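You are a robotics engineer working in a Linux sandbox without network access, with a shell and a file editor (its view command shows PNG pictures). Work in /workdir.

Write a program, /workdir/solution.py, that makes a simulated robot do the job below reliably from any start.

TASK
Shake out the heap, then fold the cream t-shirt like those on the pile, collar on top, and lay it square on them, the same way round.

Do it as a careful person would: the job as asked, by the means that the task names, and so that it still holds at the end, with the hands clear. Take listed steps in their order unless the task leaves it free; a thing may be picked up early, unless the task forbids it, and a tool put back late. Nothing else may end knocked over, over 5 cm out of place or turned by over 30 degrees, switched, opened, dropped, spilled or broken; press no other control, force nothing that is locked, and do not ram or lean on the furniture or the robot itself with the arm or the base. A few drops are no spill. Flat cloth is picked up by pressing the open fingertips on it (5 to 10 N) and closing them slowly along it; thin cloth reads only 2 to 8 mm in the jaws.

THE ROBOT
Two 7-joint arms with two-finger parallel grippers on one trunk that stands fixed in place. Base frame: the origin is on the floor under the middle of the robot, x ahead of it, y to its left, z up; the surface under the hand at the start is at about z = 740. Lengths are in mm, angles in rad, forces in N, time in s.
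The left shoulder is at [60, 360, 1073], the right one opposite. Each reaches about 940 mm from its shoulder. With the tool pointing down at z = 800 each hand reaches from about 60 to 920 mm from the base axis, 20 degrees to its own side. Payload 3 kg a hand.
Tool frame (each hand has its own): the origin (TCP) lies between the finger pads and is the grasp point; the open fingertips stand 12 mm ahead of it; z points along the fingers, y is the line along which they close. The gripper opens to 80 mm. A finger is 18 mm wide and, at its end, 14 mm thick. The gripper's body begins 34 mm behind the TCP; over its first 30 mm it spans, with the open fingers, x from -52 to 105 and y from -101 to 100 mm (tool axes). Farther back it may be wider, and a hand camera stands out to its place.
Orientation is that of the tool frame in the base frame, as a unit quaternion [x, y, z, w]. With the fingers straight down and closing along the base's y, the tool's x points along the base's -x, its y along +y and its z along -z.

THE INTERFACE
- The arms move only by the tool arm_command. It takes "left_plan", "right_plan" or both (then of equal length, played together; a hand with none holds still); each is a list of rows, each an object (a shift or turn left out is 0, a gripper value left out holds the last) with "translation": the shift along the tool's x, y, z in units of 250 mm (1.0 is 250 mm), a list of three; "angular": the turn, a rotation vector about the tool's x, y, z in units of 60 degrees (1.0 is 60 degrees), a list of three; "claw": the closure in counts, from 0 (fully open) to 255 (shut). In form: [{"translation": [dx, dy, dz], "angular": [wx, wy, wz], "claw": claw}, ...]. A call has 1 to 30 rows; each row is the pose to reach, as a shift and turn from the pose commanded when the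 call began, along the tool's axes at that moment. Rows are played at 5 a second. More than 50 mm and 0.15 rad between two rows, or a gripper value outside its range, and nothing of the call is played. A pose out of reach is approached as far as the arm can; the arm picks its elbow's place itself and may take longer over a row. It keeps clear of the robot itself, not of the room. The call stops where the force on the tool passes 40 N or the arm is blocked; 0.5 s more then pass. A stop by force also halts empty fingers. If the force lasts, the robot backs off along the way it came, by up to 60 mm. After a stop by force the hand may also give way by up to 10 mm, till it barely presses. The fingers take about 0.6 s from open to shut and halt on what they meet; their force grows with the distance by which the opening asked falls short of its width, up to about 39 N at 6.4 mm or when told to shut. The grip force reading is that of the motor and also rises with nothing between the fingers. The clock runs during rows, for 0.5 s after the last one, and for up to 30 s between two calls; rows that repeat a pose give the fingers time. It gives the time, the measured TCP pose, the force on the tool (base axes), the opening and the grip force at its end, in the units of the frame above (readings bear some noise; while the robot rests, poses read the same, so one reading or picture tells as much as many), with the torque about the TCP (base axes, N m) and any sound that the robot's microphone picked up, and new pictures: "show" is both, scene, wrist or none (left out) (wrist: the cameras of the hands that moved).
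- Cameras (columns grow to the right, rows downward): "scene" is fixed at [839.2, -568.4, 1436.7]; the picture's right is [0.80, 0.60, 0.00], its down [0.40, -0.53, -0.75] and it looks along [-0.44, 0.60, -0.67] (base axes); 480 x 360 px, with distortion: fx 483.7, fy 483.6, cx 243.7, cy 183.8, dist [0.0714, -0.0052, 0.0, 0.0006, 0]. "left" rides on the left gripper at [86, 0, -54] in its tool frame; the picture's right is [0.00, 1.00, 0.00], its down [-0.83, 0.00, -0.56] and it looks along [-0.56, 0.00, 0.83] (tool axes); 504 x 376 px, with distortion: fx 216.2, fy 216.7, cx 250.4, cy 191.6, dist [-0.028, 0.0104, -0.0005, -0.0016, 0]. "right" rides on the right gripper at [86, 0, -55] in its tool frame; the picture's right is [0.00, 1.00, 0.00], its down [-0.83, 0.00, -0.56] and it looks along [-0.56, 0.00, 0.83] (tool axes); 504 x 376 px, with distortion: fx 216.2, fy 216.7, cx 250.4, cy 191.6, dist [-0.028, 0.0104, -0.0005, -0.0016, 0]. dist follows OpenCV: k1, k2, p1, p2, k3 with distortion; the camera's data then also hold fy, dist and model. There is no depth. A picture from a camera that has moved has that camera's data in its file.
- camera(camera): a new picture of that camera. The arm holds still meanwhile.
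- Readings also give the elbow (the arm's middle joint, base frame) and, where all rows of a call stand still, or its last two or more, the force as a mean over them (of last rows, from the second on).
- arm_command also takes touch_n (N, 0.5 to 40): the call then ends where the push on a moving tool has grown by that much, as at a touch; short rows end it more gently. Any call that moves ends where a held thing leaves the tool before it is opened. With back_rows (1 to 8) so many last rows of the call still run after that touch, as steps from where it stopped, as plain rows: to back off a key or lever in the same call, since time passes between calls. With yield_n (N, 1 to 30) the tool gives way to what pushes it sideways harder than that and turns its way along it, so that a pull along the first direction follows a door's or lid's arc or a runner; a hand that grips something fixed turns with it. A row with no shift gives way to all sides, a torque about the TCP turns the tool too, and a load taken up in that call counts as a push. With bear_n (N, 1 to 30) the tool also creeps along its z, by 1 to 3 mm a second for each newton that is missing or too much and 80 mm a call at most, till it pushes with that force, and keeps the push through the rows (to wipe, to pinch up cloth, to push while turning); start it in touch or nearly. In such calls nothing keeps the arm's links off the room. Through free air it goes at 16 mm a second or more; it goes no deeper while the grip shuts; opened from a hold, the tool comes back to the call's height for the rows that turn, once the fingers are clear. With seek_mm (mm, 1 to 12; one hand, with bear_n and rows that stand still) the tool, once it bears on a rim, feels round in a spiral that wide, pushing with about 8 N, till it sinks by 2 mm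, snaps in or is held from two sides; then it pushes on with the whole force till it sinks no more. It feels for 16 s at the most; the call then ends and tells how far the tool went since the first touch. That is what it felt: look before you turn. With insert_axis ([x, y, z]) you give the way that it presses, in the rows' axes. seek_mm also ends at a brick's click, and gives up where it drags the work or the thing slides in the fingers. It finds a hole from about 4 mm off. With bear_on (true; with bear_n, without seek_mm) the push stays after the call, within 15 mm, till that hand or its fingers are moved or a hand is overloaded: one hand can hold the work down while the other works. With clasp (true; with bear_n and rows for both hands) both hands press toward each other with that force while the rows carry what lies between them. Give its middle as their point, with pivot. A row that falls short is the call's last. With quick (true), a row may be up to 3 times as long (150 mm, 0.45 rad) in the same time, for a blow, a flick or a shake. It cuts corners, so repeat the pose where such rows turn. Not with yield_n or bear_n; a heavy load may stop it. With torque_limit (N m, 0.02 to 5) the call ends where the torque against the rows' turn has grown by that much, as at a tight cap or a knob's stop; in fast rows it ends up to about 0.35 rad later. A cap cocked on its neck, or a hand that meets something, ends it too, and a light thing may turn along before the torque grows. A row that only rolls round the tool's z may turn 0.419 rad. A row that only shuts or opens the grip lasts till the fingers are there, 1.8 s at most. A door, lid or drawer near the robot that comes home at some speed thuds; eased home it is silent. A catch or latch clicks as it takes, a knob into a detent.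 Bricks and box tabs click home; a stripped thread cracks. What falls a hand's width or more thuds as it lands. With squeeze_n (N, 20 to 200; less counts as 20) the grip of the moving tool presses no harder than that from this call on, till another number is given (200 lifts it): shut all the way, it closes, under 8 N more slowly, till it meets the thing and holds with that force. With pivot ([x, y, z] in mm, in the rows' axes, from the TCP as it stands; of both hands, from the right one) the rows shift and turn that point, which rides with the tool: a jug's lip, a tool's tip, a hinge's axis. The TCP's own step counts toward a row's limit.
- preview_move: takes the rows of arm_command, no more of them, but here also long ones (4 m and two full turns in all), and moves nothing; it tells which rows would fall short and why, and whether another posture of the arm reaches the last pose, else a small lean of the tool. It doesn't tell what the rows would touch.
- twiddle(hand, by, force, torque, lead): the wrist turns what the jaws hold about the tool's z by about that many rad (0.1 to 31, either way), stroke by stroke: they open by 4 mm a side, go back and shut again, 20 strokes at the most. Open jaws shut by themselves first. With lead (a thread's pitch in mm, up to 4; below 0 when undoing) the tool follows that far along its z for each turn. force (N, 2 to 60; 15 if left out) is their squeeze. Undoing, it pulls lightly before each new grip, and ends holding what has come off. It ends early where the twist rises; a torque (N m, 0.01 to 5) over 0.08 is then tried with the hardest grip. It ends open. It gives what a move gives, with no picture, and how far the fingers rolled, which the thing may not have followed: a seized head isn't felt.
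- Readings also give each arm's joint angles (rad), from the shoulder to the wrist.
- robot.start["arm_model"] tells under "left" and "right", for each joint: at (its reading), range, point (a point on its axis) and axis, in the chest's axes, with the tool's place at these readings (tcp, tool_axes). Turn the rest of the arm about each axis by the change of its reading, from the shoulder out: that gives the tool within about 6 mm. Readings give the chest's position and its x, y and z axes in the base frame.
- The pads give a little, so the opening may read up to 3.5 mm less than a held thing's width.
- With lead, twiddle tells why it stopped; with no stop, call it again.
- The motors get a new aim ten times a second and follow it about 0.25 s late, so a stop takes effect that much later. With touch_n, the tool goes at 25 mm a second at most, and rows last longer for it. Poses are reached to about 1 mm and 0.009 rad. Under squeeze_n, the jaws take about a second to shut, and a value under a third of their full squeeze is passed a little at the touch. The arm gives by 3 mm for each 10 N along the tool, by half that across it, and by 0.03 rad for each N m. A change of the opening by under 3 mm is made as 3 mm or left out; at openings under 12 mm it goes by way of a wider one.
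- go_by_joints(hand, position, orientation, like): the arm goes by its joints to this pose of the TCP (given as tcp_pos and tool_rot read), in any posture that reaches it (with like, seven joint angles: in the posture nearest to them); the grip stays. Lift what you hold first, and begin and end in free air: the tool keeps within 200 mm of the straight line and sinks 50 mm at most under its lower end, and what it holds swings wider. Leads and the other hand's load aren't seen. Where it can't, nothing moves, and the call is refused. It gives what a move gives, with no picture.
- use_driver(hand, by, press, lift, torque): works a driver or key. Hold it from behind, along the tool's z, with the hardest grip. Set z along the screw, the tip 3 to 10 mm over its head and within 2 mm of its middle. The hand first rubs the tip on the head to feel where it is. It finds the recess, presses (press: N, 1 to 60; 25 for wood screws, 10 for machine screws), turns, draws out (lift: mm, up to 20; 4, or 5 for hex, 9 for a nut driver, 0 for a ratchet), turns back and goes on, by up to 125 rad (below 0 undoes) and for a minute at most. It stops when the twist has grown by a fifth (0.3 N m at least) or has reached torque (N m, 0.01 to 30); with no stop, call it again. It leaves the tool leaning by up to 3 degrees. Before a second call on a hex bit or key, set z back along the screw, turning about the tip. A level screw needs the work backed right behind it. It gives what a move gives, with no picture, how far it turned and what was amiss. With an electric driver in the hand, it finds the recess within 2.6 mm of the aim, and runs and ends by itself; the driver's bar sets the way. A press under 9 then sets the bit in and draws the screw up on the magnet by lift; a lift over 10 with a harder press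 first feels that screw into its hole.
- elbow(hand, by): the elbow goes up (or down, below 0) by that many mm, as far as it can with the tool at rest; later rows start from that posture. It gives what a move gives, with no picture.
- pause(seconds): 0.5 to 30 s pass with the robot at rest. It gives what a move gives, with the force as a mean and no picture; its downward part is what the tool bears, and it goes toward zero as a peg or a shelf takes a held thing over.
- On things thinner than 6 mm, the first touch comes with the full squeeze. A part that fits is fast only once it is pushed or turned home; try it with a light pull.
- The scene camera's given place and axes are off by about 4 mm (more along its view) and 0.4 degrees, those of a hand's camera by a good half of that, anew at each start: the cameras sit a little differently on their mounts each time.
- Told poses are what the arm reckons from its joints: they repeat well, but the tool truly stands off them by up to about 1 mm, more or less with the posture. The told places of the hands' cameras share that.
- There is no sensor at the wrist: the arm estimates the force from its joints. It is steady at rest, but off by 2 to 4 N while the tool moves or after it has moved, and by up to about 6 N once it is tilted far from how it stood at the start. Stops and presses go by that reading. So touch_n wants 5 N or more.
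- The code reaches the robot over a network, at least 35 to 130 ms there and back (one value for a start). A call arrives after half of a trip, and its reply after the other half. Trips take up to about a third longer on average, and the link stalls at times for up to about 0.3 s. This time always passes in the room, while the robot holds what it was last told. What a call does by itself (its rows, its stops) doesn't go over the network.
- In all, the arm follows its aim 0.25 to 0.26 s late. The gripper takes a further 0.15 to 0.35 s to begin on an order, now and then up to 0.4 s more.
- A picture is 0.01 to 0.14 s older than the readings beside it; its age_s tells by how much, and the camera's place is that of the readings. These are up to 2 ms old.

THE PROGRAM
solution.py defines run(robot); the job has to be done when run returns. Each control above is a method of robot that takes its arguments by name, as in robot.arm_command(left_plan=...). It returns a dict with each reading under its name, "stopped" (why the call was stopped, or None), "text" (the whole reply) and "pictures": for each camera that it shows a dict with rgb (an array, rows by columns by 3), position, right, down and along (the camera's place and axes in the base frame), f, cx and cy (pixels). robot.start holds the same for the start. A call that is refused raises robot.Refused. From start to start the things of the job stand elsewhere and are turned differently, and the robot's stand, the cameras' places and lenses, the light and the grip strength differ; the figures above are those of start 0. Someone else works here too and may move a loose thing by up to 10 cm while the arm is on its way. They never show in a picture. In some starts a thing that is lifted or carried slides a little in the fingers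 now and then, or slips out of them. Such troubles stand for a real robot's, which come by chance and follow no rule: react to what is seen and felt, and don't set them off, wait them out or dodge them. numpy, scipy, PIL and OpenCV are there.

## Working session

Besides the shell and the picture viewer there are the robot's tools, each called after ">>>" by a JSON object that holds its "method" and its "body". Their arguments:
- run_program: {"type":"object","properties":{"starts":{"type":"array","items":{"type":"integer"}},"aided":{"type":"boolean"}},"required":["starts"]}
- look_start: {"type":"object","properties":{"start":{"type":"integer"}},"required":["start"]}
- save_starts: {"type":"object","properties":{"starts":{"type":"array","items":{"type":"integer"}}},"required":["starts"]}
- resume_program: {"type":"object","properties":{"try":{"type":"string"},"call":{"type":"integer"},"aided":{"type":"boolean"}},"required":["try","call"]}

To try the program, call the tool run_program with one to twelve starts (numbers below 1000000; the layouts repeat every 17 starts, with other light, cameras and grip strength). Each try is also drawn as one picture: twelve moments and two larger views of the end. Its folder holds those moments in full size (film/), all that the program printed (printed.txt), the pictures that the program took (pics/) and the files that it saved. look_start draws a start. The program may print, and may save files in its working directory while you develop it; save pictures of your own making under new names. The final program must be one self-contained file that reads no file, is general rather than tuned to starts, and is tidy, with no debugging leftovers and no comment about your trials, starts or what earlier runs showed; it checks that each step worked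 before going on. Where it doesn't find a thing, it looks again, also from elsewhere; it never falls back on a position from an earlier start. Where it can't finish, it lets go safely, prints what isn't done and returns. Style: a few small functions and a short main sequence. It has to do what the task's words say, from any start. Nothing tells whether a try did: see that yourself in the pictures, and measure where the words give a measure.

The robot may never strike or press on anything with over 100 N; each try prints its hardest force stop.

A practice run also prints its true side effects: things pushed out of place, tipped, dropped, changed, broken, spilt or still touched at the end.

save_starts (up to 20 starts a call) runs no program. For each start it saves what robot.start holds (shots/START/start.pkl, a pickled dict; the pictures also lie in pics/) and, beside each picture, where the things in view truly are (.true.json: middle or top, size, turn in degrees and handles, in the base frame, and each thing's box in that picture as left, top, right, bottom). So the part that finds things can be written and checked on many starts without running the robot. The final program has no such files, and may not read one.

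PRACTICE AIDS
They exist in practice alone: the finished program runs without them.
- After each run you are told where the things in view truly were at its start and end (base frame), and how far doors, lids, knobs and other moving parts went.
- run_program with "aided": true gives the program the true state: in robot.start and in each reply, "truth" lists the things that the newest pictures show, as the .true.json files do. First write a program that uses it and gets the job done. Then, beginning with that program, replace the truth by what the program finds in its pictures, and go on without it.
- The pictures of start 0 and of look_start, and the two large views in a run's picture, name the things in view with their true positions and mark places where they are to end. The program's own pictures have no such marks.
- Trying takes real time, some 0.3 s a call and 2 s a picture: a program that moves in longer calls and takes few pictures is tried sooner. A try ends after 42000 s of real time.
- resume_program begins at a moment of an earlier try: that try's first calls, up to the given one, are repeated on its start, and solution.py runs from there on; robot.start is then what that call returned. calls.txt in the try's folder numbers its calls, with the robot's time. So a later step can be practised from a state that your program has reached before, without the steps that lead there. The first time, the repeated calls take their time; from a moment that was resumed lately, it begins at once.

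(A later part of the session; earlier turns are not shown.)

```bash
cd /workdir; ls; wc -l src/*.py dev/*.py; cat src/1_base.py src/2_arms.py
```

```text
__pycache__
dev
log.txt
mont.py
pics
runs
shots
solution.py
src
start0
    80 src/1_base.py
   161 src/2_arms.py
   185 src/3_see.py
   133 src/4_plan.py
   336 src/5_steps.py
    12 dev/aid.py
   108 dev/base.py
    18 dev/cache.py
    13 dev/dry.py
    17 dev/e1.py
    31 dev/e2.py
    46 dev/e3.py
   138 dev/e4.py
    24 dev/e5.py
   153 dev/e6.py
   170 dev/e7.py
    44 dev/e8.py
    12 dev/feat.py
    35 dev/kin.py
    14 dev/lib.py
    38 dev/lib2.py
    10 dev/looksheet.py
     7 dev/mkvar.py
    81 dev/mock.py
   131 dev/see.py
    12 dev/stage.py
     5 dev/sub.py
     7 dev/tops.py
     6 dev/tv.py
     1 dev/var.py
    31 dev/vis.py
    65 dev/world.py
    57 dev/wrap.py
    28 dev/x1.py
    20 dev/x2.py
  2229 total
"""Shake out the cream t-shirt, fold it and lay it square on the pile.

Lengths are in mm and angles in degrees. A pose on the table is (x, y, heading of the collar).
A point of the shirt is (u, v): u to the left of its middle, v down from the collar.
An attitude of a hand is (yaw, lean along x, lean along y), all 0 for fingers straight down.
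"""
import cv2
import numpy as np
from scipy import ndimage
from scipy.spatial.transform import Rotation

HANDS = ("left", "right")
SIDE = {"left": 1, "right": -1}
OTHER = {"left": "right", "right": "left"}
ARM_BASE = {h: np.array([60, 360 * SIDE[h], 1073.0]) for h in HANDS}
OPEN, SHUT = 80, 0
TIME_LIMIT = 800

TABLE, PILE_TOP, TABLE_DEPTH = 740, 781, 700
PILE_WIDTH, PILE_LENGTH = 215, 244
SHIRT_LENGTH, HALF_BODY = 491, 173
NECK_TO_SLEEVE = np.array([[0, 15], [30, 12], [56, 1], [72, 13], [160, 54], [215, 86], [267, 125], [226, 214]], float)


class Setback(Exception):
    """A step did not turn out as it should."""


# ---------------------------------------------------------------- geometry

def vec(*values):
    return np.array(values, float)


def norm(v):
    return np.linalg.norm(v, axis=-1)


def at(p, z):
    return vec(p[0], p[1], z)


def way(angle):
    return np.stack([np.cos(np.radians(angle)), np.sin(np.radians(angle))], -1)


def heading(d):
    return np.degrees(np.arctan2(d[..., 1], d[..., 0]))


def wrap(angle, middle=0, span=360):
    return (angle - middle + span / 2) % span + middle - span / 2


def place(points, pose):
    """Where points (u, v) of a shirt lie on the table, for one pose or for many."""
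    u, v = np.reshape(points, (-1, 2)).T[..., None]
    return pose[..., None, :2] + u * way(pose[..., 2:] + 90) - v * way(pose[..., 2:])


def local(points, pose):
    """The (u, v) of points on the table."""
    d = points - pose[:2]
    return d @ way(pose[2] + 90), -d @ way(pose[2])


def rectangle(width, start, end):
    return np.array([[-width / 2, start], [width / 2, start], [width / 2, end], [-width / 2, end], [-width / 2, start]])


def trace(line, step):
    """Evenly spaced points along a line."""
    run = np.r_[0, np.cumsum(norm(np.diff(line, axis=0)))]
    return np.stack([np.interp(np.arange(0, run[-1], step), run, c) for c in np.transpose(line)], 1)


def grid(*ranges):
    return np.stack(np.meshgrid(*ranges, indexing="ij"), -1)


# ---------------------------------------------------------------- moving

def tool(yaw, lean=0, towards=0):
    return np.r_[yaw, lean * way(towards)]


def rotation(attitude):
    yaw, ahead, aside = attitude
    return Rotation.from_rotvec([aside, -ahead, 0], degrees=True) * Rotation.from_euler("yz", [180, yaw], degrees=True)


def reach(hand, p):
    return norm(p[..., :2] - ARM_BASE[hand][:2])


def easy_yaw(hand, p):
    """The middle of the wrist's range."""
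    return heading(p[:2] - ARM_BASE[hand][:2]) - 45 * SIDE[hand]


def feasible(hand, p, attitude):
    """The attitude, turned into the wrist's range and leaned as far as the arm needs to get to p."""
    middle, d = easy_yaw(hand, p), p - ARM_BASE[hand]
    attitude = np.r_[middle + np.clip(wrap(attitude[0] - middle), -140, 140), attitude[1:]]
    for _ in range(70):
        axis = rotation(attitude).apply([0, 0, 1])
        to_wrist = np.hypot(d @ axis - 210, norm(np.cross(d, axis)) - 88)
        if 238 <= to_wrist <= 695:
            break
        attitude[1:] += way(heading(d)) * (1 if to_wrist > 695 else -1)
    return attitude


def floor(row):
    """The least height at which no part of the hand touches the bare table."""
    fingertips = grid([-9, 9], np.array([-1, 1]) * (row[6] / 2 + 14), [12])
    body = grid([-52, 105], [-101, 101], [-34])
    return TABLE + 2.7 - rotation(row[3:6]).apply(np.reshape([fingertips, body], (-1, 3)))[:, 2].min()


class Arms:
    """Moves the hands through stations. A station maps hands to (position, attitude, opening); None keeps a value."""

    def __init__(self, robot):
        self.robot, self.reading = robot, robot.start
        self.yaw = {h: easy_yaw(h, self.position(h)) for h in HANDS}
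        self.opening = {h: OPEN for h in HANDS}

    def position(self, hand):
        return np.array(self.reading[hand + "_tcp_pos"], float)

    def orientation(self, hand):
        return Rotation.from_quat(self.reading[hand + "_tool_rot"])

    def state(self, hand):
        """Position, attitude and opening in one row."""
        axis = self.orientation(hand).apply([0, 0, 1])
        attitude = tool(0, np.degrees(np.arccos(min(-axis[2], 1))), heading(axis))
        roll = (rotation(attitude).inv() * self.orientation(hand)).as_rotvec(degrees=True)[2]
        return np.r_[self.position(hand), wrap(-roll, self.yaw[hand]), attitude[1:], self.opening[hand]]

    def holds(self, hand):
        return self.opening[hand] == SHUT and self.reading[hand + "_width"] > 1

    def has_time(self):
        return self.reading["clock"] < TIME_LIMIT

    def plan(self, hand, rows):
        back = self.orientation(hand).inv()
        return [{"translation": (back.apply(row[:3] - self.position(hand)) / 250).tolist(),
                 "angular": ((back * rotation(row[3:6])).as_rotvec(degrees=True) / 60).tolist(),
                 "claw": round(255 * (1 - row[6] / OPEN))} for row in rows]

    def play(self, paths, **options):
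        """Play rows like those of state(), and check that the hands got there with what they held."""
        for rows in paths.values():
            rows[:, 2] = [max(row[2], floor(row)) for row in rows]
        for first in range(0, max(map(len, paths.values())), 30):
            part = {h: rows[first:first + 30] for h, rows in paths.items()}
            try:
                self.reading = self.robot.arm_command(**{h + "_plan": self.plan(h, part[h]) for h in part}, **options)
            except self.robot.Refused as refusal:
                raise Setback(f"a move was refused: {refusal}")
            for h, rows in part.items():
                reached = min(rows[::-1], key=lambda row: norm(row[:3] - self.position(h)))
                self.yaw[h], self.opening[h] = reached[3], rows[-1, 6]
            if any(self.opening[h] == SHUT and not self.holds(h) for h in part):
                raise Setback("a hand does not hold the shirt")
            if self.reading["stopped"] and "touch_n" in options:
                return
            if self.reading["stopped"] or any(norm(self.position(h) - part[h][-1, :3]) > 25 for h in part):
                raise Setback(f"a move ended early: {self.reading['stopped'] or 'out of reach'}")

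    def go(self, *stations, step=47, turn=0.135, rest=0, **options):
        """Go through the stations in one sweep that starts and ends gently, then rest for some rows."""
        routes = {h: [self.state(h)] for h in HANDS if any(h in station for station in stations)}
        marks = [0]
        for station in stations:
            rows = 1e-3
            for h, route in routes.items():
                start, goal = route[-1], route[-1].copy()
                for part, value in zip((slice(0, 3), slice(3, 6), 6), station.get(h, ())):
                    if value is not None:
                        goal[part] = value
                goal[3:6] = feasible(h, goal[:3], goal[3:6])
                turns = [rotation(a) for a in np.linspace(start[3:6], goal[3:6], 9)]
                swing = 8 * max((a.inv() * b).magnitude() for a, b in zip(turns, turns[1:]))
                rows = max(rows, norm(goal[:3] - start[:3]) / step, swing / turn)
                route.append(goal)
            marks.append(marks[-1] + rows)
        pace = np.r_[0.35, 0.7, np.ones(max(int(np.ceil(marks[-1])) - 2, 0)), 0.65, 0.3]
        times = marks[-1] * np.r_[np.cumsum(pace) / pace.sum(), np.ones(rest)]
        self.play({h: np.stack([np.interp(times, marks, c) for c in np.transpose(route)], 1) for h, route in routes.items()},
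                  **options)

    def shifted(self, hands, shift):
        return {h: (self.position(h) + shift,) for h in hands}

    def shake(self, hands, stroke, times):
        swing = np.outer([1, 1, 0, 0] * times + [0], np.r_[stroke, 0, 0, 0, 0])
        self.play({h: self.state(h) + swing for h in hands}, quick=True)

    def pinch(self, station, opening, draw=None, press=7.5):
        """Set the open fingertips down, press with some newtons where they stand on cloth, and close them slowly."""
        self.go(*({h: (p + [0, 0, up], attitude, opening) for h, (p, attitude) in station.items()} for up in (95, 28)))
        down = {h: np.r_[p, self.state(h)[3:6], opening] for h, (p, _) in station.items()}
        self.play({h: row + np.outer([21, 17, 0], np.eye(7)[2]) for h, row in down.items()})
        closed = vec(0, 0, 0, 0.25, 0.5, 0.75, 1)
        self.play({h: row + np.outer(closed, np.r_[draw[h] if draw else (0, 0), 0, 0, 0, 0, -opening]) for h, row in down.items()},
                  **({"bear_n": press} if press else {}))

    def release(self, hands):
        """Open a little, so that the fingers don't push the cloth aside, and rise."""
        self.play({h: np.tile(np.r_[self.state(h)[:6] + [0, 0, 1, 0, 0, 0], 32], (2, 1)) for h in hands})
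        self.go(self.shifted(hands, [0, 0, 70]))

    def unwind(self, hand):
        """Bring an elbow that has drifted sideways back on top."""
        joints = np.array(self.reading[hand + "_joint angles"])
        if abs(joints[2]) > 0.5:
            like = np.r_[joints[0] + joints[2], joints[1], 0, joints[3], 0, joints[5:]]
            try:
                self.reading = self.robot.go_by_joints(hand=hand, position=self.position(hand).tolist(),
                                                       orientation=self.orientation(hand).as_quat().tolist(), like=like.tolist())
            except self.robot.Refused:
                pass

    def pictures(self, station, **idle):
        """Go to a station with open hands and take their cameras' pictures; an idle hand may move meanwhile."""
        self.go({h: (p, attitude, OPEN) for h, (p, attitude) in {**station, **idle}.items()})
        for h in station:
            self.unwind(h)
        return [self.robot.camera(camera=h)["pictures"][h] for h in station]


def facing(points, z, splay=0, lean=(0, 0)):
    """A station with the left and the right hand at two points, their jaws closing across the line between them."""
    inward = heading(points[::-1] - points)
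    return {h: (at(p, z), tool(a, splay, a) + np.r_[0, lean]) for h, p, a in zip(HANDS, points, inward)}
```

```bash
cd /workdir; cat src/3_see.py
```

```text
# ---------------------------------------------------------------- seeing

CELL = 2.0
GRID = grid(np.arange(200, 940, CELL), np.arange(-800, 760, CELL))


def project(pic, points):
    d = points - np.asarray(pic["position"])
    depth = d @ pic["along"]
    x, y = (d @ pic[axis] / np.maximum(depth, 1) for axis in ("right", "down"))
    k1, k2, p1, p2, k3 = pic["dist"]
    r = np.minimum(x * x + y * y, 3)
    s = 1 + k1 * r + k2 * r ** 2 + k3 * r ** 3
    column = pic["f"] * (x * s + 2 * p1 * x * y + p2 * (r + 2 * x * x)) + pic["cx"]
    row = pic["fy"] * (y * s + p1 * (r + 2 * y * y) + 2 * p2 * x * y) + pic["cy"]
    return np.where((depth > 20)[..., None], np.stack([column, row], -1), -99).astype(np.float32)


def top_view(pic, z):
    """A hand camera's picture laid out on the plane z: log colours, and where it shows more than the fingers."""
    pixels = project(pic, np.dstack([GRID, np.full(GRID.shape[:2], z)]))
    height, width = pic["rgb"].shape[:2]
    fingers = (pixels[..., 1] > 0.645 * height) & (abs(pixels[..., 0] - width / 2) > 0.135 * width)
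    shown = (pixels > 2).all(-1) & (pixels < [width - 3, 0.94 * height]).all(-1) & ~fingers
    rgb = cv2.remap(pic["rgb"], pixels, None, cv2.INTER_LINEAR).astype(np.float32)
    return np.log(cv2.GaussianBlur(rgb, (0, 0), 0.8) + 2), shown


def local_mean(image, mask, radius):
    small = [cv2.resize(a.astype(np.float32), None, fx=0.2, fy=0.2, interpolation=cv2.INTER_AREA) for a in (image * mask, mask)]
    total, weight = (cv2.GaussianBlur(a, (0, 0), radius / CELL / 5) for a in small)
    return cv2.resize(total / (weight + 1e-9), image.shape[::-1])


def contrast(pic, z):
    """How cloth-like each place is, and how much yellower, lighter and greener than the bare table."""
    tone, shown = top_view(pic, z)
    layers = tone[..., :2].mean(-1) - tone[..., 2], tone.mean(-1), tone[..., 1] - tone[..., 0]
    near = shown & (GRID[..., 0] > 340) & (norm(GRID - pic["position"][:2]) < 600)
    lit = shown & (layers[1] > np.median(layers[1][near]) - 0.6)
    smooth = local_mean(layers[0], shown, 5)
    bare = lit & (abs(smooth - np.percentile(smooth[near], 18)) < 0.04)
    yellow, light, green = (a - local_mean(a, bare, r) for a, r in zip(layers, (90, 50, 90)))
    tint, shine = np.clip(yellow / 0.11, -0.5, 1.3), np.clip(light / 0.45, -0.3, 1)
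    return np.stack([np.minimum((tint + shine) / 2, tint + 0.35), yellow, light, green]) * shown, shown


class View:
    """What some pictures show together of the plane z."""

    def __init__(self, pics, z=TABLE + 4):
        layers, shown = zip(*(contrast(pic, z) for pic in pics))
        weights = [s / (1 + (norm(GRID - pic["position"][:2]) / 350) ** 4) for s, pic in zip(shown, pics)]
        cloth, self.yellow, self.light, green = sum(a * w for a, w in zip(layers, weights)) / (sum(weights) + 1e-9)
        self.cloth = cloth > 0.45
        self.footprint = self.cloth & np.all([(a[0] > 0.35) | ~s for a, s in zip(layers, shown)], 0)
        greener, lighter = (a - local_mean(a, self.cloth, 25) for a in (green, self.light))
        self.leaves = (greener > 0.02) & (lighter < -0.1) & (distance(tidy(self.cloth, 0, 18)) < -12)


def tidy(mask, speck, gap):
    """Drop specks from a mask and close gaps in it."""
    for operation, size in ((cv2.MORPH_OPEN, speck), (cv2.MORPH_CLOSE, gap)):
        disc = cv2.getStructuringElement(cv2.MORPH_ELLIPSE, (int(size / CELL) | 1,) * 2)
        mask = cv2.morphologyEx(mask.astype(np.uint8), operation, disc)
    return mask > 0


def area(mask):
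    return mask.sum() * CELL ** 2


def patches(mask, least_area):
    labels, count = ndimage.label(tidy(mask, 10, 0))
    return [labels == k for k in range(1, count + 1) if area(labels == k) > least_area]


def patch_near(mask, near):
    """The patch of the mask that has most of itself near a place."""
    found = patches(mask, 4000)
    if not found:
        raise Setback("no cloth is in view")
    best = max(found, key=lambda patch: np.exp(-(norm(GRID[patch] - near) / 200) ** 2).sum())
    return ndimage.binary_fill_holes(tidy(best, 0, 18))


def sample(image, points):
    return ndimage.map_coordinates(image, np.moveaxis((points - GRID[0, 0]) / CELL, -1, 0), order=1, mode="nearest")


def distance(mask):
    """Distance from the mask's rim, negative inside it."""
    inner, outer = (cv2.distanceTransform(m.astype(np.uint8), cv2.DIST_L2, 5) for m in (mask, ~mask))
    return cv2.GaussianBlur((outer - inner) * CELL, (0, 0), 1)


def rim(mask):
    contours = cv2.findContours(mask.astype(np.uint8), cv2.RETR_EXTERNAL, cv2.CHAIN_APPROX_NONE)[0]
    columns, rows = max(contours, key=len)[:, 0].T
    return GRID[rows, columns]


def edge_from(mask, start, direction):
    """Where a ray that starts inside the mask leaves it."""
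    ray = start + np.arange(600)[:, None] * direction
    return ray[np.argmax(sample(distance(mask), ray) > 0)]


def fit(mask, outline, inner, poses):
    """The pose that lays an outline on the mask's rim with the inner points inside, and its mean error."""
    field = distance(mask)

    def error(pose, cap):
        off_rim = np.minimum(abs(sample(field, place(outline, pose))), cap).mean(-1)
        return off_rim + np.clip(sample(field, place(inner, pose)) + 10, 0, cap).mean(-1)

    best = poses[np.argsort(error(poses, 25))[:40]]
    random = np.random.default_rng(0)
    for spread in (8, 6, 4, 3, 2, 1.5, 1):
        steps = random.normal(0, spread, (len(best), 12, 3)) * [1, 1, 0.4]
        poses = np.vstack([best, (best[:, None] + steps).reshape(-1, 3)])
        best = poses[np.argsort(error(poses, 12))[:20]]
    return best[0], error(best[0], 12)


def find_front_edge(pics):
    steps = 0
    for pic in pics:
        tone, shown = top_view(pic, TABLE)
        light = np.ma.array(tone.mean(-1), mask=~shown)[:110]
        steps = steps + np.ma.median(abs(light[3:] - light[:-3]), axis=1).filled(0)
    return GRID[np.argmax(steps) + 2, 0, 0]


def find_box(mask, guess):
    """The pose of the middle, the width and the length of the least rectangle round a patch that heads about so."""
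    middle, _, angle = cv2.minAreaRect(rim(mask).astype(np.float32))
    pose = np.r_[middle, wrap(angle, guess, 90)]
    return (pose, *np.ptp(local(rim(mask), pose), axis=1))


def find_folded(view, near):
    """The box of a folded shirt; its print lies on the half away from the collar."""
    mask = patch_near(view.cloth, near)
    leaves = GRID[view.leaves & mask]
    if len(leaves) < 20:
        raise Setback("no folded shirt is in view")
    return find_box(mask, heading(GRID[mask].mean(0) - np.median(leaves, 0)))


def find_tip(mask, cost):
    """The end that sticks out most, less a cost of the place, and the heading from that end into the cloth."""
    points, body, depth = rim(mask), GRID[mask], distance(mask)
    core = max(-40, 0.7 * depth.min())
    protrusion = sample(distance(depth < core), points) + core
    tip = body[norm(body - points[np.argmax(protrusion + 12 * np.minimum(protrusion, 11) - cost(points))]) < 30].mean(0)
    return tip, heading(body[norm(body - tip) < 50].mean(0) - tip)


def find_collar(mask):
    """The shirt's pose from the outline of its collar, its shoulders and one of its sleeves, and the error."""
    poses = np.array([[*(p + 14 * way(a)), a] for p in rim(mask)[::4] for a in range(0, 360, 8)])
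    fits = []
    for side in (1, -1):
        outline = np.vstack([trace(NECK_TO_SLEEVE[:5] * [-side, 1], 20), trace(NECK_TO_SLEEVE * [side, 1], 9)])
        fits.append(fit(mask, outline, np.array([[-90, 90], [0, 50], [110, 70], [200, 130]]) * [side, 1], poses))
    return min(fits, key=lambda found: found[1])


def find_hem(mask):
    """The pose of a shirt with its hem towards the robot, from the hem and the lower part of the sides, and the error."""
    poses = np.array([[*p, a] for p in rim(mask)[::3] for a in range(-44, 45, 4)])
    half = trace([[HALF_BODY, -190], [HALF_BODY, 0], [0, 0]], 12)
    pose, error = fit(mask, np.vstack([half, half * [-1, 1]]), [[-130, -230], [0, -280], [130, -230]], poses)
    return np.r_[place([0, -SHIRT_LENGTH], pose)[0], pose[2]], error


def find_flat(mask, hem):
    """The pose of a spread shirt, through its collar and the middle of its hem, and the error at the shoulders."""
    half = trace(NECK_TO_SLEEVE[:5], 7)[:-3]
    poses = hem + grid(range(-40, 41, 8), range(-40, 41, 8), range(-9, 10, 3)).reshape(-1, 3)
    neck, error = fit(mask, np.vstack([half, half * [-1, 1]]), [0, 100], poses)
    return np.r_[neck[:2], heading(neck[:2] - place([0, SHIRT_LENGTH], hem)[0])], error
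```

```bash
cd /workdir; cat src/4_plan.py
```

```text
# ---------------------------------------------------------------- planning

HEM_GRIP = 468
FOLD_LINE = np.array([[103, 48], [92, 470]], float)


def pair(half, v):
    """Points for the left and the right hand on both sides of the shirt's middle."""
    return np.array([[half, v], [-half, v]], float)


def excess(value, limit):
    return np.maximum(value - limit, 0) ** 2


class Table:
    """The free part of the table, between the pile and the other things, and what is known of the shirt on it."""

    def __init__(self, front, left, pile, shirt):
        self.front, self.left, self.pile, self.shirt = front, left, pile, shirt
        self.pile_home = pile
        self.handle, self.trust, self.openings = shirt - [0, 2000], 0.25, 0

    def off_pile(self, points):
        u, v = local(points, self.pile)
        return np.maximum(abs(u) - PILE_WIDTH / 2, abs(v) - PILE_LENGTH / 2)

    def margin(self, points):
        x, y = np.moveaxis(points, -1, 0)
        edges = [x - self.front + 18, self.front + TABLE_DEPTH - x, self.left + 15 - y, y - self.pile[1]]
        return np.min(edges + [self.off_pile(points)], 0)

    def free(self):
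        """Where in a top view cloth can only be the shirt."""
        return (self.margin(GRID) > 0) & (GRID[..., 1] < self.left - 4) & (self.off_pile(GRID) > 22)

    def expect(self, shirt, handle):
        """Note where the shirt lies, and near which place the end is that the left hand should take next."""
        self.shirt, self.handle, self.trust = shirt, handle, 0.8

    def cramped(self, points):
        """How much room a hand lacks on the table at these places."""
        return np.maximum(140 - self.left + points[..., 1], 0) + np.maximum(50 - self.off_pile(points), 0)

    def tip_cost(self, points):
        return self.trust * norm(points - self.handle) + 3 * self.cramped(points)

    def crowding(self, outline, poses):
        return 3 * excess(40, self.margin(place(outline, poses))).max(-1)

    def strain(self, points, low=True):
        """How awkward it is to have the left and the right hand at these pairs of points."""
        total = 0
        for k, h in enumerate(HANDS):
            p = points[..., k, :]
            arm, other = p - ARM_BASE[h][:2], points[..., 1 - k, :] - ARM_BASE[h][:2]
            share = np.clip((arm * other).sum(-1) / norm(arm) ** 2, 0, 1)
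            far = norm(arm) - (0 if low else 45)
            total += 0.05 * excess(far, 680) + 2 * excess(far, 785) + 0.3 * excess(370 if low else 320, norm(arm))
            gap, wanted = norm(other - share[..., None] * arm), np.minimum(250, norm(other - arm))
            total += 0.1 * excess(wanted, gap) + 5 * excess(0.8 * wanted, gap)
            if low:
                total += 5 * self.cramped(p) ** 2
        return total

    def within_reach(self, points):
        """Whether the left and the right hand can take these two points without crossing."""
        return points[0, 1] - points[1, 1] > -60 and self.strain(points) < 25000 and self.cramped(points).max() < 12

    def poses(self, nearest=420):
        return grid(self.front + np.arange(nearest, 590, 10), np.arange(self.pile[1], self.left, 12), np.arange(-40, 41, 5)).reshape(-1, 3)


def fold_grip(side, order, inset=0):
    """The ends of the fold line on one side of the shirt; order 1 gives the shoulder's end to the left hand."""
    return (FOLD_LINE[::order] - [inset, 0]) * [side, 1]


FOLDS = [(side, order) for side in (1, -1) for order in (1, -1)]


def plan_strip(table, fold, room):
    """The cost of the best place to lay the strip with this fold, and that place."""
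    poses = table.poses()
    cost = table.crowding(trace(rectangle(270, 10, SHIRT_LENGTH) - [30 * fold[0], 0], 50), poses)
    cost += room.crowding(trace(rectangle(PILE_WIDTH, 10, SHIRT_LENGTH), 50), poses)
    cost += table.strain(place(fold_grip(*fold), poses)) + table.strain(place(fold_grip(*fold, 250), poses), low=False)
    cost += room.strain(place(pair(84, SHIRT_LENGTH / 2), poses)) + 0.5 * poses[:, 2] ** 2
    return cost.min(), poses[np.argmin(cost)]


def plan_flat(table):
    """Where to spread the shirt so that it lies free and the hands can get at a fold line."""
    poses = table.poses()
    half = np.vstack([NECK_TO_SLEEVE[2:5], [[215, 110], [195, 210], [HALF_BODY, 350], [HALF_BODY, SHIRT_LENGTH]]])
    cost = table.crowding(np.vstack([half, half * [-1, 1]]), poses)
    cost += table.strain(place(pair(156, HEM_GRIP), poses)) + table.strain(place(pair(156, 20), poses), low=False)
    cost += np.min([table.strain(place(fold_grip(*fold), poses)) + plan_strip(table, fold, table)[0] for fold in FOLDS], 0)
    return poses[np.argmin(cost)]


def plan_stretch(table):
    """Where to end with the hands when laying down the shirt that hangs between two of its ends."""
    poses = table.poses(340)
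    cost = table.crowding(trace(rectangle(370, 0, 360), 50), poses) + table.strain(place(pair(240, 0), poses))
    return poses[np.argmin(cost + table.strain(place(pair(156, 330), poses)) + 0.5 * poses[:, 2] ** 2)]


def overreach(pile):
    """How far the left hand falls short of laying the shirt on a pile with this pose."""
    far, near = np.moveaxis(reach("left", place([[84, -135], [84, 103]], pile)), -1, 0)
    return np.maximum(far - 855, near - 800)


def pushed(pile, target, share=1.0):
    """The pile's pose part way along the arc on which a push at the middle of its side brings it to the target."""
    chord = target - pile[:2]
    push = pile[2] + 90 * np.sign(wrap(heading(chord) - pile[2]))
    bend = wrap(heading(chord) - push)
    length = norm(chord) * share * np.sinc(bend * share / 180) / np.sinc(bend / 180)
    middle = pile[:2] + length[..., None] * way(push + bend * share)
    return np.concatenate([middle, (pile[2] + 2 * bend * share)[..., None]], -1)


def plan_pile(table):
    """The nearest pose to slide the pile to where both hands can work on it."""
    targets = table.pile[:2] + grid(np.arange(-160, 161, 8), np.arange(40, 330, 8)).reshape(-1, 2)
    poses = pushed(table.pile, targets)
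    length, turn = norm(targets - table.pile[:2]), abs(poses[:, 2] - table.pile[2])
    cost = length + excess(overreach(poses), 0) + excess(turn, length / 4.5) + excess(abs(poses[:, 2]), 35)
    return poses[np.argmin(cost + excess(table.front + 170, targets[:, 0]))]
```

```bash
cd /workdir; cat src/5_steps.py
```

```text
# ---------------------------------------------------------------- looking at the table

def survey(arms, _):
    """Find the table's front edge, the pile, the heap, and where the other things begin."""
    for aside in (0, 60, -60):
        pics = arms.pictures({"left": (vec(370, 330 + aside, 1150), tool(0, 8, 180)),
                              "right": (vec(440, -300 + aside, 1150), tool(0, 10, 180))})
        front, view = find_front_edge(pics), View(pics)
        things = patches(view.footprint & (GRID[..., 0] > front + 10) & (GRID[..., 0] < front + 600), 600)
        is_cloth = [np.median(view.yellow[t]) < 0.16 and np.median(view.light[t]) > 0.1 and area(t) > 12000 for t in things]
        shirts = sorted((t for t, cloth in zip(things, is_cloth) if cloth), key=lambda t: np.sum(t & view.leaves))
        if len(shirts) == 2:
            heap, pile = (GRID[t].mean(0) for t in shirts)
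            starts = [GRID[t][:, 1].min() for t, cloth in zip(things, is_cloth) if not cloth]
            return Table(front, min([y for y in starts if y > heap[1] + 100] + [700]), look_at_pile(arms, pile)[0], heap)
    raise Setback("the heap and the pile were not found")


def look_at_pile(arms, near, top=PILE_TOP):
    """The pose, width and length of the pile's top, seen from straight above."""
    for _ in range(3):
        idle = {"left": parked("left", near)} if norm(arms.position("left")[:2] - near) < 380 else {}
        view = View(arms.pictures({"right": (at(near + [20, 0], 1080), tool(0, 20, 180))}, **idle), top)
        found = find_folded(view, near)
        if norm(found[0][:2] - near) < 60:
            break
        near = found[0][:2]
    return found


def look_at_shirt(arms, table):
    """Look at the shirt from both sides; gives the view and the patch that the shirt covers."""
    for height in (1080, 1160):
        spots = vec(np.clip(table.shirt[0] - 20, 470, 560), table.shirt[1]) + [[0, 190], [0, -190]]
        view = View(arms.pictures({h: (at(p, height), tool(heading(table.shirt - p))) for h, p in zip(HANDS, spots)}))
        mask = patch_near(view.cloth & table.free(), table.shirt)
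        shift = GRID[mask].mean(0) - table.shirt
        table.shirt = table.shirt + shift
        if norm(shift) < 130:
            break
    return view, mask


def parked(hand, work):
    """A place and attitude that keep an idle hand out of the other's way."""
    return vec(450, SIDE[hand] * max(300, SIDE[hand] * work[1] + 330), 1120), tool(-45 * SIDE[hand])


# ---------------------------------------------------------------- shaking out

TRAIL = -85


def take_tips(arms, **tips):
    """Close the fingers round ends of the shirt, each given as its place and the heading into the cloth."""
    yaws = {h: inward if reach(h, tip) < 795 else heading(ARM_BASE[h][:2] - tip) for h, (tip, inward) in tips.items()}
    arms.pinch({h: (at(tips[h][0], TABLE), tool(yaws[h])) for h in tips}, 52, {h: 4 * way(yaws[h]) for h in tips}, press=None)


def put_down(arms, table, hand):
    """Draw the shirt onto the free table with one hand, so that the end which it holds points to the left."""
    end = vec(560, min(max(table.pile[1] + 400, 0), table.left - 220, 200))
    start = arms.position(hand)
    arms.go({hand: (at(start, max(start[2], 1000)),), OTHER[hand]: parked(OTHER[hand], max(start, end, key=lambda p: -SIDE[hand] * p[1]))},
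            {hand: (at(end - [0, 200], max(start[2] - 100, 1000)), tool(-90 * SIDE[hand]))}, {hand: (at(end, 778),)})
    arms.release([hand])
    table.expect(end - [0, 150], end + [0, 90])


def shake_by_tip(arms, table, twist):
    """The left hand lifts the shirt by one end and shakes it; the end that trails last goes to the right hand."""
    spot = vec(550, min(max(30, table.pile[1] + 260), table.left - 320))

    def hang(back, z, lean):
        return at(spot - back * way(TRAIL), z), tool(twist, lean, -45)

    arms.go(arms.shifted(["left"], [0, 0, 200]), {"left": hang(30, 1400, 45), "right": parked("right", spot)})
    arms.shake(["left"], [0, 0, -110], 2)
    arms.go({"left": hang(30, 1250, 35)}, {"left": hang(230, 1070, 25)}, step=35)
    view = View(arms.pictures({"right": (at(spot + 150 * way(TRAIL), 1040), tool(TRAIL + 180))}))
    mask = patch_near(view.cloth & table.free() & (norm(GRID - spot) < 220), spot)
    take_tips(arms, right=find_tip(mask, lambda points: 3 * table.cramped(points) - 2 * points @ way(TRAIL)))


def lay_stretched(arms, table):
    """Stretch the shirt between the hands, shake it and draw it onto the table."""
    plan = plan_stretch(table)

    def held(half, v, z, splay):
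        return facing(place(pair(half, v), plan), z, splay)

    arms.go(arms.shifted([h for h in HANDS if arms.position(h)[2] < 900], [0, 0, 150]), held(205, 280, 1170, 20))
    arms.go(held(260, 280, 1170, 20), touch_n=8)
    half = norm(arms.position("left") - arms.position("right")) / 2
    arms.shake(HANDS, at(70 * way(plan[2]), 0), 1)
    end = held(half - 20, 0, 775, 10)
    if table.off_pile(end["right"][0][:2]) < 40:
        end["right"][0][2] = PILE_TOP + 22
    arms.go(held(half, 340, 1080, 15), held(half - 5, 80, 820, 12), end)
    arms.release(HANDS)
    table.expect(*place([[0, 150], [-300, 0] if table.openings % 3 == 2 else [60, 400]], plan))


def open_up(arms, table, footprint):
    """Take the shirt by an end, shake it and lay it down stretched between two ends."""
    tip = find_tip(footprint, table.tip_cost)
    hand = "left" if reach("left", tip[0]) < 868 else "right"
    arms.go({OTHER[hand]: parked(OTHER[hand], tip[0])})
    take_tips(arms, **{hand: tip})
    if hand == "right":
        put_down(arms, table, hand)
    else:
        table.openings += 1
        shake_by_tip(arms, table, (-10, -86, -170)[table.openings % 3])
        lay_stretched(arms, table)


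def open_by_sleeves(arms, table, footprint, cuffs):
    """Stretch the shirt between its sleeves, or take it by one of them where the hands can't get at both."""
    tips = [find_tip(footprint, lambda points: norm(points - cuff)) for cuff in cuffs]
    places = np.array([tip for tip, _ in tips])
    if norm(places - cuffs).max() < 90 and table.within_reach(places):
        take_tips(arms, **dict(zip(HANDS, tips)))
        lay_stretched(arms, table)
    else:
        table.expect(table.shirt, cuffs[0])
        open_up(arms, table, footprint)


def hem_edge(mask, pose, side):
    """A point on the hem's edge, a finger's width from its corner."""
    out = way(pose[2] + 180)
    for u in range(160, 100, -5):
        aim = place([u * side, SHIRT_LENGTH], pose)[0]
        edge = edge_from(mask, aim - 55 * out, out)
        if norm(edge - aim) < 32 and sample(distance(mask), edge[None] - 31 * out)[0] < -17:
            return edge
    raise Setback("a corner of the hem is not where it should be")


def spread(arms, table, mask, pose):
    """Take the shirt by its hem, shake it and lay it out with the collar away from the robot."""
    ahead = way(pose[2])
    arms.pinch({h: (at(hem_edge(mask, pose, SIDE[h]) + 8 * ahead, TABLE), tool(pose[2] - 90 * SIDE[h])) for h in HANDS},
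               40, dict.fromkeys(HANDS, 17 * ahead))
    half = norm(arms.position("left") - arms.position("right")) / 2 + 2
    plan = plan_flat(table)

    def held(v, height, splay=20, lean=0):
        return facing(place(pair(half, v), plan), TABLE + height, splay, lean * way(plan[2]))

    arms.go(arms.shifted(HANDS, [0, 0, 120]), held(300, 525), held(160, 550))
    arms.shake(HANDS, at(-70 * way(plan[2]), 0), 2)
    arms.go(held(-4, 510), held(16, 460), held(HEM_GRIP - 40, 50, 10, 3), held(HEM_GRIP, 32, 6, 5), step=42)
    arms.release(HANDS)
    table.shirt = place([0, SHIRT_LENGTH / 2], plan)[0]


def shake_out(arms, table, afresh):
    """Shake, stretch and spread the shirt until it lies smooth, front up and collar away; gives its patch and pose."""
    spreads = 0
    while arms.has_time():
        view, mask = look_at_shirt(arms, table)
        footprint = patch_near(mask & view.footprint, table.shirt)
        face = 1 if np.sum(view.leaves & mask) > 8 else -1
        (hem, hem_error), (collar, collar_error) = find_hem(mask), find_collar(mask)
        flat, flat_error = find_flat(mask, hem)
        is_flat = area(mask) > 152000 and flat_error < 4.2
        if is_flat and face > 0 and hem_error < 3.7 + 0.7 * spreads and not afresh:
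            return mask, flat
        if hem_error < 6.4:
            if spreads < 2 and (face > 0 or not is_flat) and not afresh and table.within_reach(place(pair(156, HEM_GRIP), hem)):
                spread(arms, table, mask, hem)
                spreads += 1
                continue
            table.expect(table.shirt, place([HALF_BODY * face, SHIRT_LENGTH], hem)[0])
        if hem_error >= 6.4 and collar_error < 4.3 and area(mask) > 70000 and not afresh:
            open_by_sleeves(arms, table, footprint, place(pair(255 * face, 105), collar))
        else:
            open_up(arms, table, footprint)
        spreads, afresh = 0, False
    raise Setback("the shirt does not lie smooth")


# ---------------------------------------------------------------- folding

# The fold line's way: how far inward from its last place, its height, its skew and the hands' lean.
DRAPE = [(35, 415, 9, 0), (40, 380, 9, 0), (195, 220, 9, 0), (225, 200, 9, 0),
         (148, 180, 6, 15), (55, 85, 2, 15), (5, 38, 0, 15), (-3, 30, 0, 15)]


def fold_sides(arms, table, mask, pose, room):
    """Lift the shirt by one fold line and drape it to and fro, so that both sides end up under the middle."""
    fold = min(FOLDS, key=lambda f: table.strain(place(fold_grip(*f), pose)) + plan_strip(table, f, room)[0])
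    side, order = fold
    plan = plan_strip(table, fold, room)[1]
    shoulder, hem = place(FOLD_LINE * [side, 1] + [[0, 100], [0, -100]], pose)
    ahead = way(pose[2])
    ends = np.array([edge_from(mask, shoulder, ahead) - 22 * ahead, edge_from(mask, hem, -ahead) + 20 * ahead])[::order]
    arms.pinch(facing(ends, TABLE), 44)
    half = norm(ends[0] - ends[1]) / 2 + 3

    def held(base, inset, height, skew=0, lean=0):
        line = place(fold_grip(*fold, inset), base).mean(0) + np.outer([order, -order], half * way(base[2] - side * skew))
        return facing(line, TABLE + height, 0, lean * way(base[2] - 90 * side))

    arms.go(held(pose, 30, 120), held(pose, 60, 260), held(pose, 50, 415), held(plan, *DRAPE[0]), rest=2)
    arms.go(*(held(plan, *point) for point in DRAPE[1:]), step=35)
    arms.release(HANDS)
    table.shirt = place([0, SHIRT_LENGTH / 2], plan)[0]
    return plan


def check_strip(arms, table, guess):
    """The pose of the middle of the shirt with its sides folded under, and its edges there."""
    mask = look_at_shirt(arms, table)[1]
    pose, width, length = find_box(mask, guess[2])
    table.expect(table.shirt, place([100, 250], pose)[0])
    if abs(width - PILE_WIDTH) > 22 or abs(length - SHIRT_LENGTH) > 25 or area(mask) < 0.87 * width * length:
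        raise Setback("the sides are not folded under neatly")
    return pose, np.array([edge_from(mask, pose[:2], way(pose[2] + 90 * SIDE[h])) for h in HANDS])


def lay_on_pile(arms, table, strip, edges):
    """Lift the strip across its middle, which folds it in half, and draw it onto the pile."""
    grips = edges - np.outer([22, -22], way(strip[2] + 90))
    for opening in (50, 60, 70):
        arms.pinch(facing(grips, TABLE, 4), opening, press=opening / 7 + 0.5)
        if opening == 70 or all(arms.reading[h + "_width"] > 5.4 for h in HANDS):
            break
        arms.release(HANDS)
    half = norm(grips[0] - grips[1]) / 2 + 2

    def held(v, height, lean=0):
        return facing(place(pair(half, v), table.pile), PILE_TOP + height, 8, lean * way(table.pile[2]))

    arms.go(facing(grips, 860, 8), facing(grips, PILE_TOP + 285, 8), held(-135, 285), rest=2)
    table.shirt = table.pile[:2]
    arms.go(held(-135, 235), held(85, 52, 10), held(103, 36, 15), step=35)
    arms.release(HANDS)


def check_stack(arms, table):
    """Check that the folded shirt covers the pile squarely and the right way round."""
    pose, width, length = look_at_pile(arms, table.pile[:2], PILE_TOP + 10)
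    overhang = abs(np.array(local(pose[:2], table.pile))) + vec(width - PILE_WIDTH, length - PILE_LENGTH) / 2
    if overhang.max() > 22 or width > PILE_WIDTH + 25 or abs(wrap(pose[2] - table.pile[2])) > 8:
        raise Setback("the shirt does not lie square on the pile")


def take_off(arms, table):
    """Draw a shirt that lies badly on the pile back onto the table."""
    arms.go({"left": parked("left", table.pile)})
    arms.pinch({"right": (at(place([60, 80], table.pile)[0], PILE_TOP + 18), tool(table.pile[2] + 90))}, 60)
    put_down(arms, table, "right")


def slide_pile(arms, table, target, loaded=False):
    """Push the pile along the table with the backs of the open fingers; leaning keeps the hand off a shirt on top."""
    side, lean = 90 * np.sign(wrap(heading(target - table.pile[:2]) - table.pile[2])), 25 * loaded

    def pushing(share, gap, z):
        pose = pushed(table.pile, target, share)
        push = pose[2] + side
        p = pose[:2] - way(push) * (117 + lean / 7 + gap)
        return {"right": (at(p, z), tool(push + (180 if side < 0 else 0), lean, push), OPEN)}

    low = TABLE + 16.5
    try:
        arms.go({**pushing(0, 45, 930), "left": parked("left", pushing(0, 45, 0)["right"][0] + [0, 80, 0])}, pushing(0, 35, 800))
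        arms.go(pushing(0, 35, low), step=12)
        arms.go(*(pushing(share, 0, low) for share in np.linspace(0, 1, 7)), step=14, turn=0.06)
        arms.go(pushing(1, 35, low + 12), pushing(1, 60, 930))
    except Setback as setback:
        print("Setback:", setback)
        arms.go(arms.shifted(["right"], [0, 0, 150]))
    table.pile = look_at_pile(arms, target, PILE_TOP + 10 * loaded)[0]


def return_pile(arms, table, loaded):
    for _ in range(3):
        if norm(table.pile[:2] - table.pile_home[:2]) > 25:
            slide_pile(arms, table, table.pile_home[:2], loaded)
    if norm(table.pile[:2] - table.pile_home[:2]) > 40:
        raise Setback("the pile is not back in its place")


# ---------------------------------------------------------------- the job

def fold_and_stack(arms, table, afresh):
    if table.off_pile(table.shirt) < 0:
        take_off(arms, table)
    return_pile(arms, table, loaded=False)
    mask, pose = shake_out(arms, table, afresh)
    work = plan_pile(table) if overreach(table.pile) > 0 else table.pile
    plan = fold_sides(arms, table, mask, pose, Table(table.front, table.left, work, table.shirt))
    if work is table.pile:
        table.pile = look_at_pile(arms, work[:2])[0]
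    else:
        check_strip(arms, table, plan)
        slide_pile(arms, table, work[:2])
    lay_on_pile(arms, table, *check_strip(arms, table, plan))
    check_stack(arms, table)
    return True


def let_go(arms, table):
    """Open the hands and lift them clear; a shirt that hangs from them is first laid on the free table."""
    for hand in HANDS:
        if arms.holds(hand) and arms.position(hand)[2] > 850:
            arms.release([OTHER[hand]])
            put_down(arms, table, hand)
    arms.release(HANDS)


def attempt(step, arms, table, *details):
    """The result of a step, or None after a setback, with the hands emptied."""
    try:
        return step(arms, table, *details)
    except Setback as setback:
        print("Setback:", setback)
    for _ in range(2):
        try:
            return let_go(arms, table)
        except Setback as setback:
            print("Setback:", setback)


def run(robot):
    arms = Arms(robot)
    table = attempt(survey, arms, None) or attempt(survey, arms, None)
    if not table:
        return print("Not done: the heap and the pile were not found, so nothing was touched.")
    done = any(attempt(fold_and_stack, arms, table, tries % 3 == 2) for tries in range(15) if arms.has_time())
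    attempt(return_pile, arms, table, done or table.off_pile(table.shirt) < 0)
    print("The shirt lies folded on the pile." if done else "Not done: the shirt does not lie neatly folded on the pile.")
```

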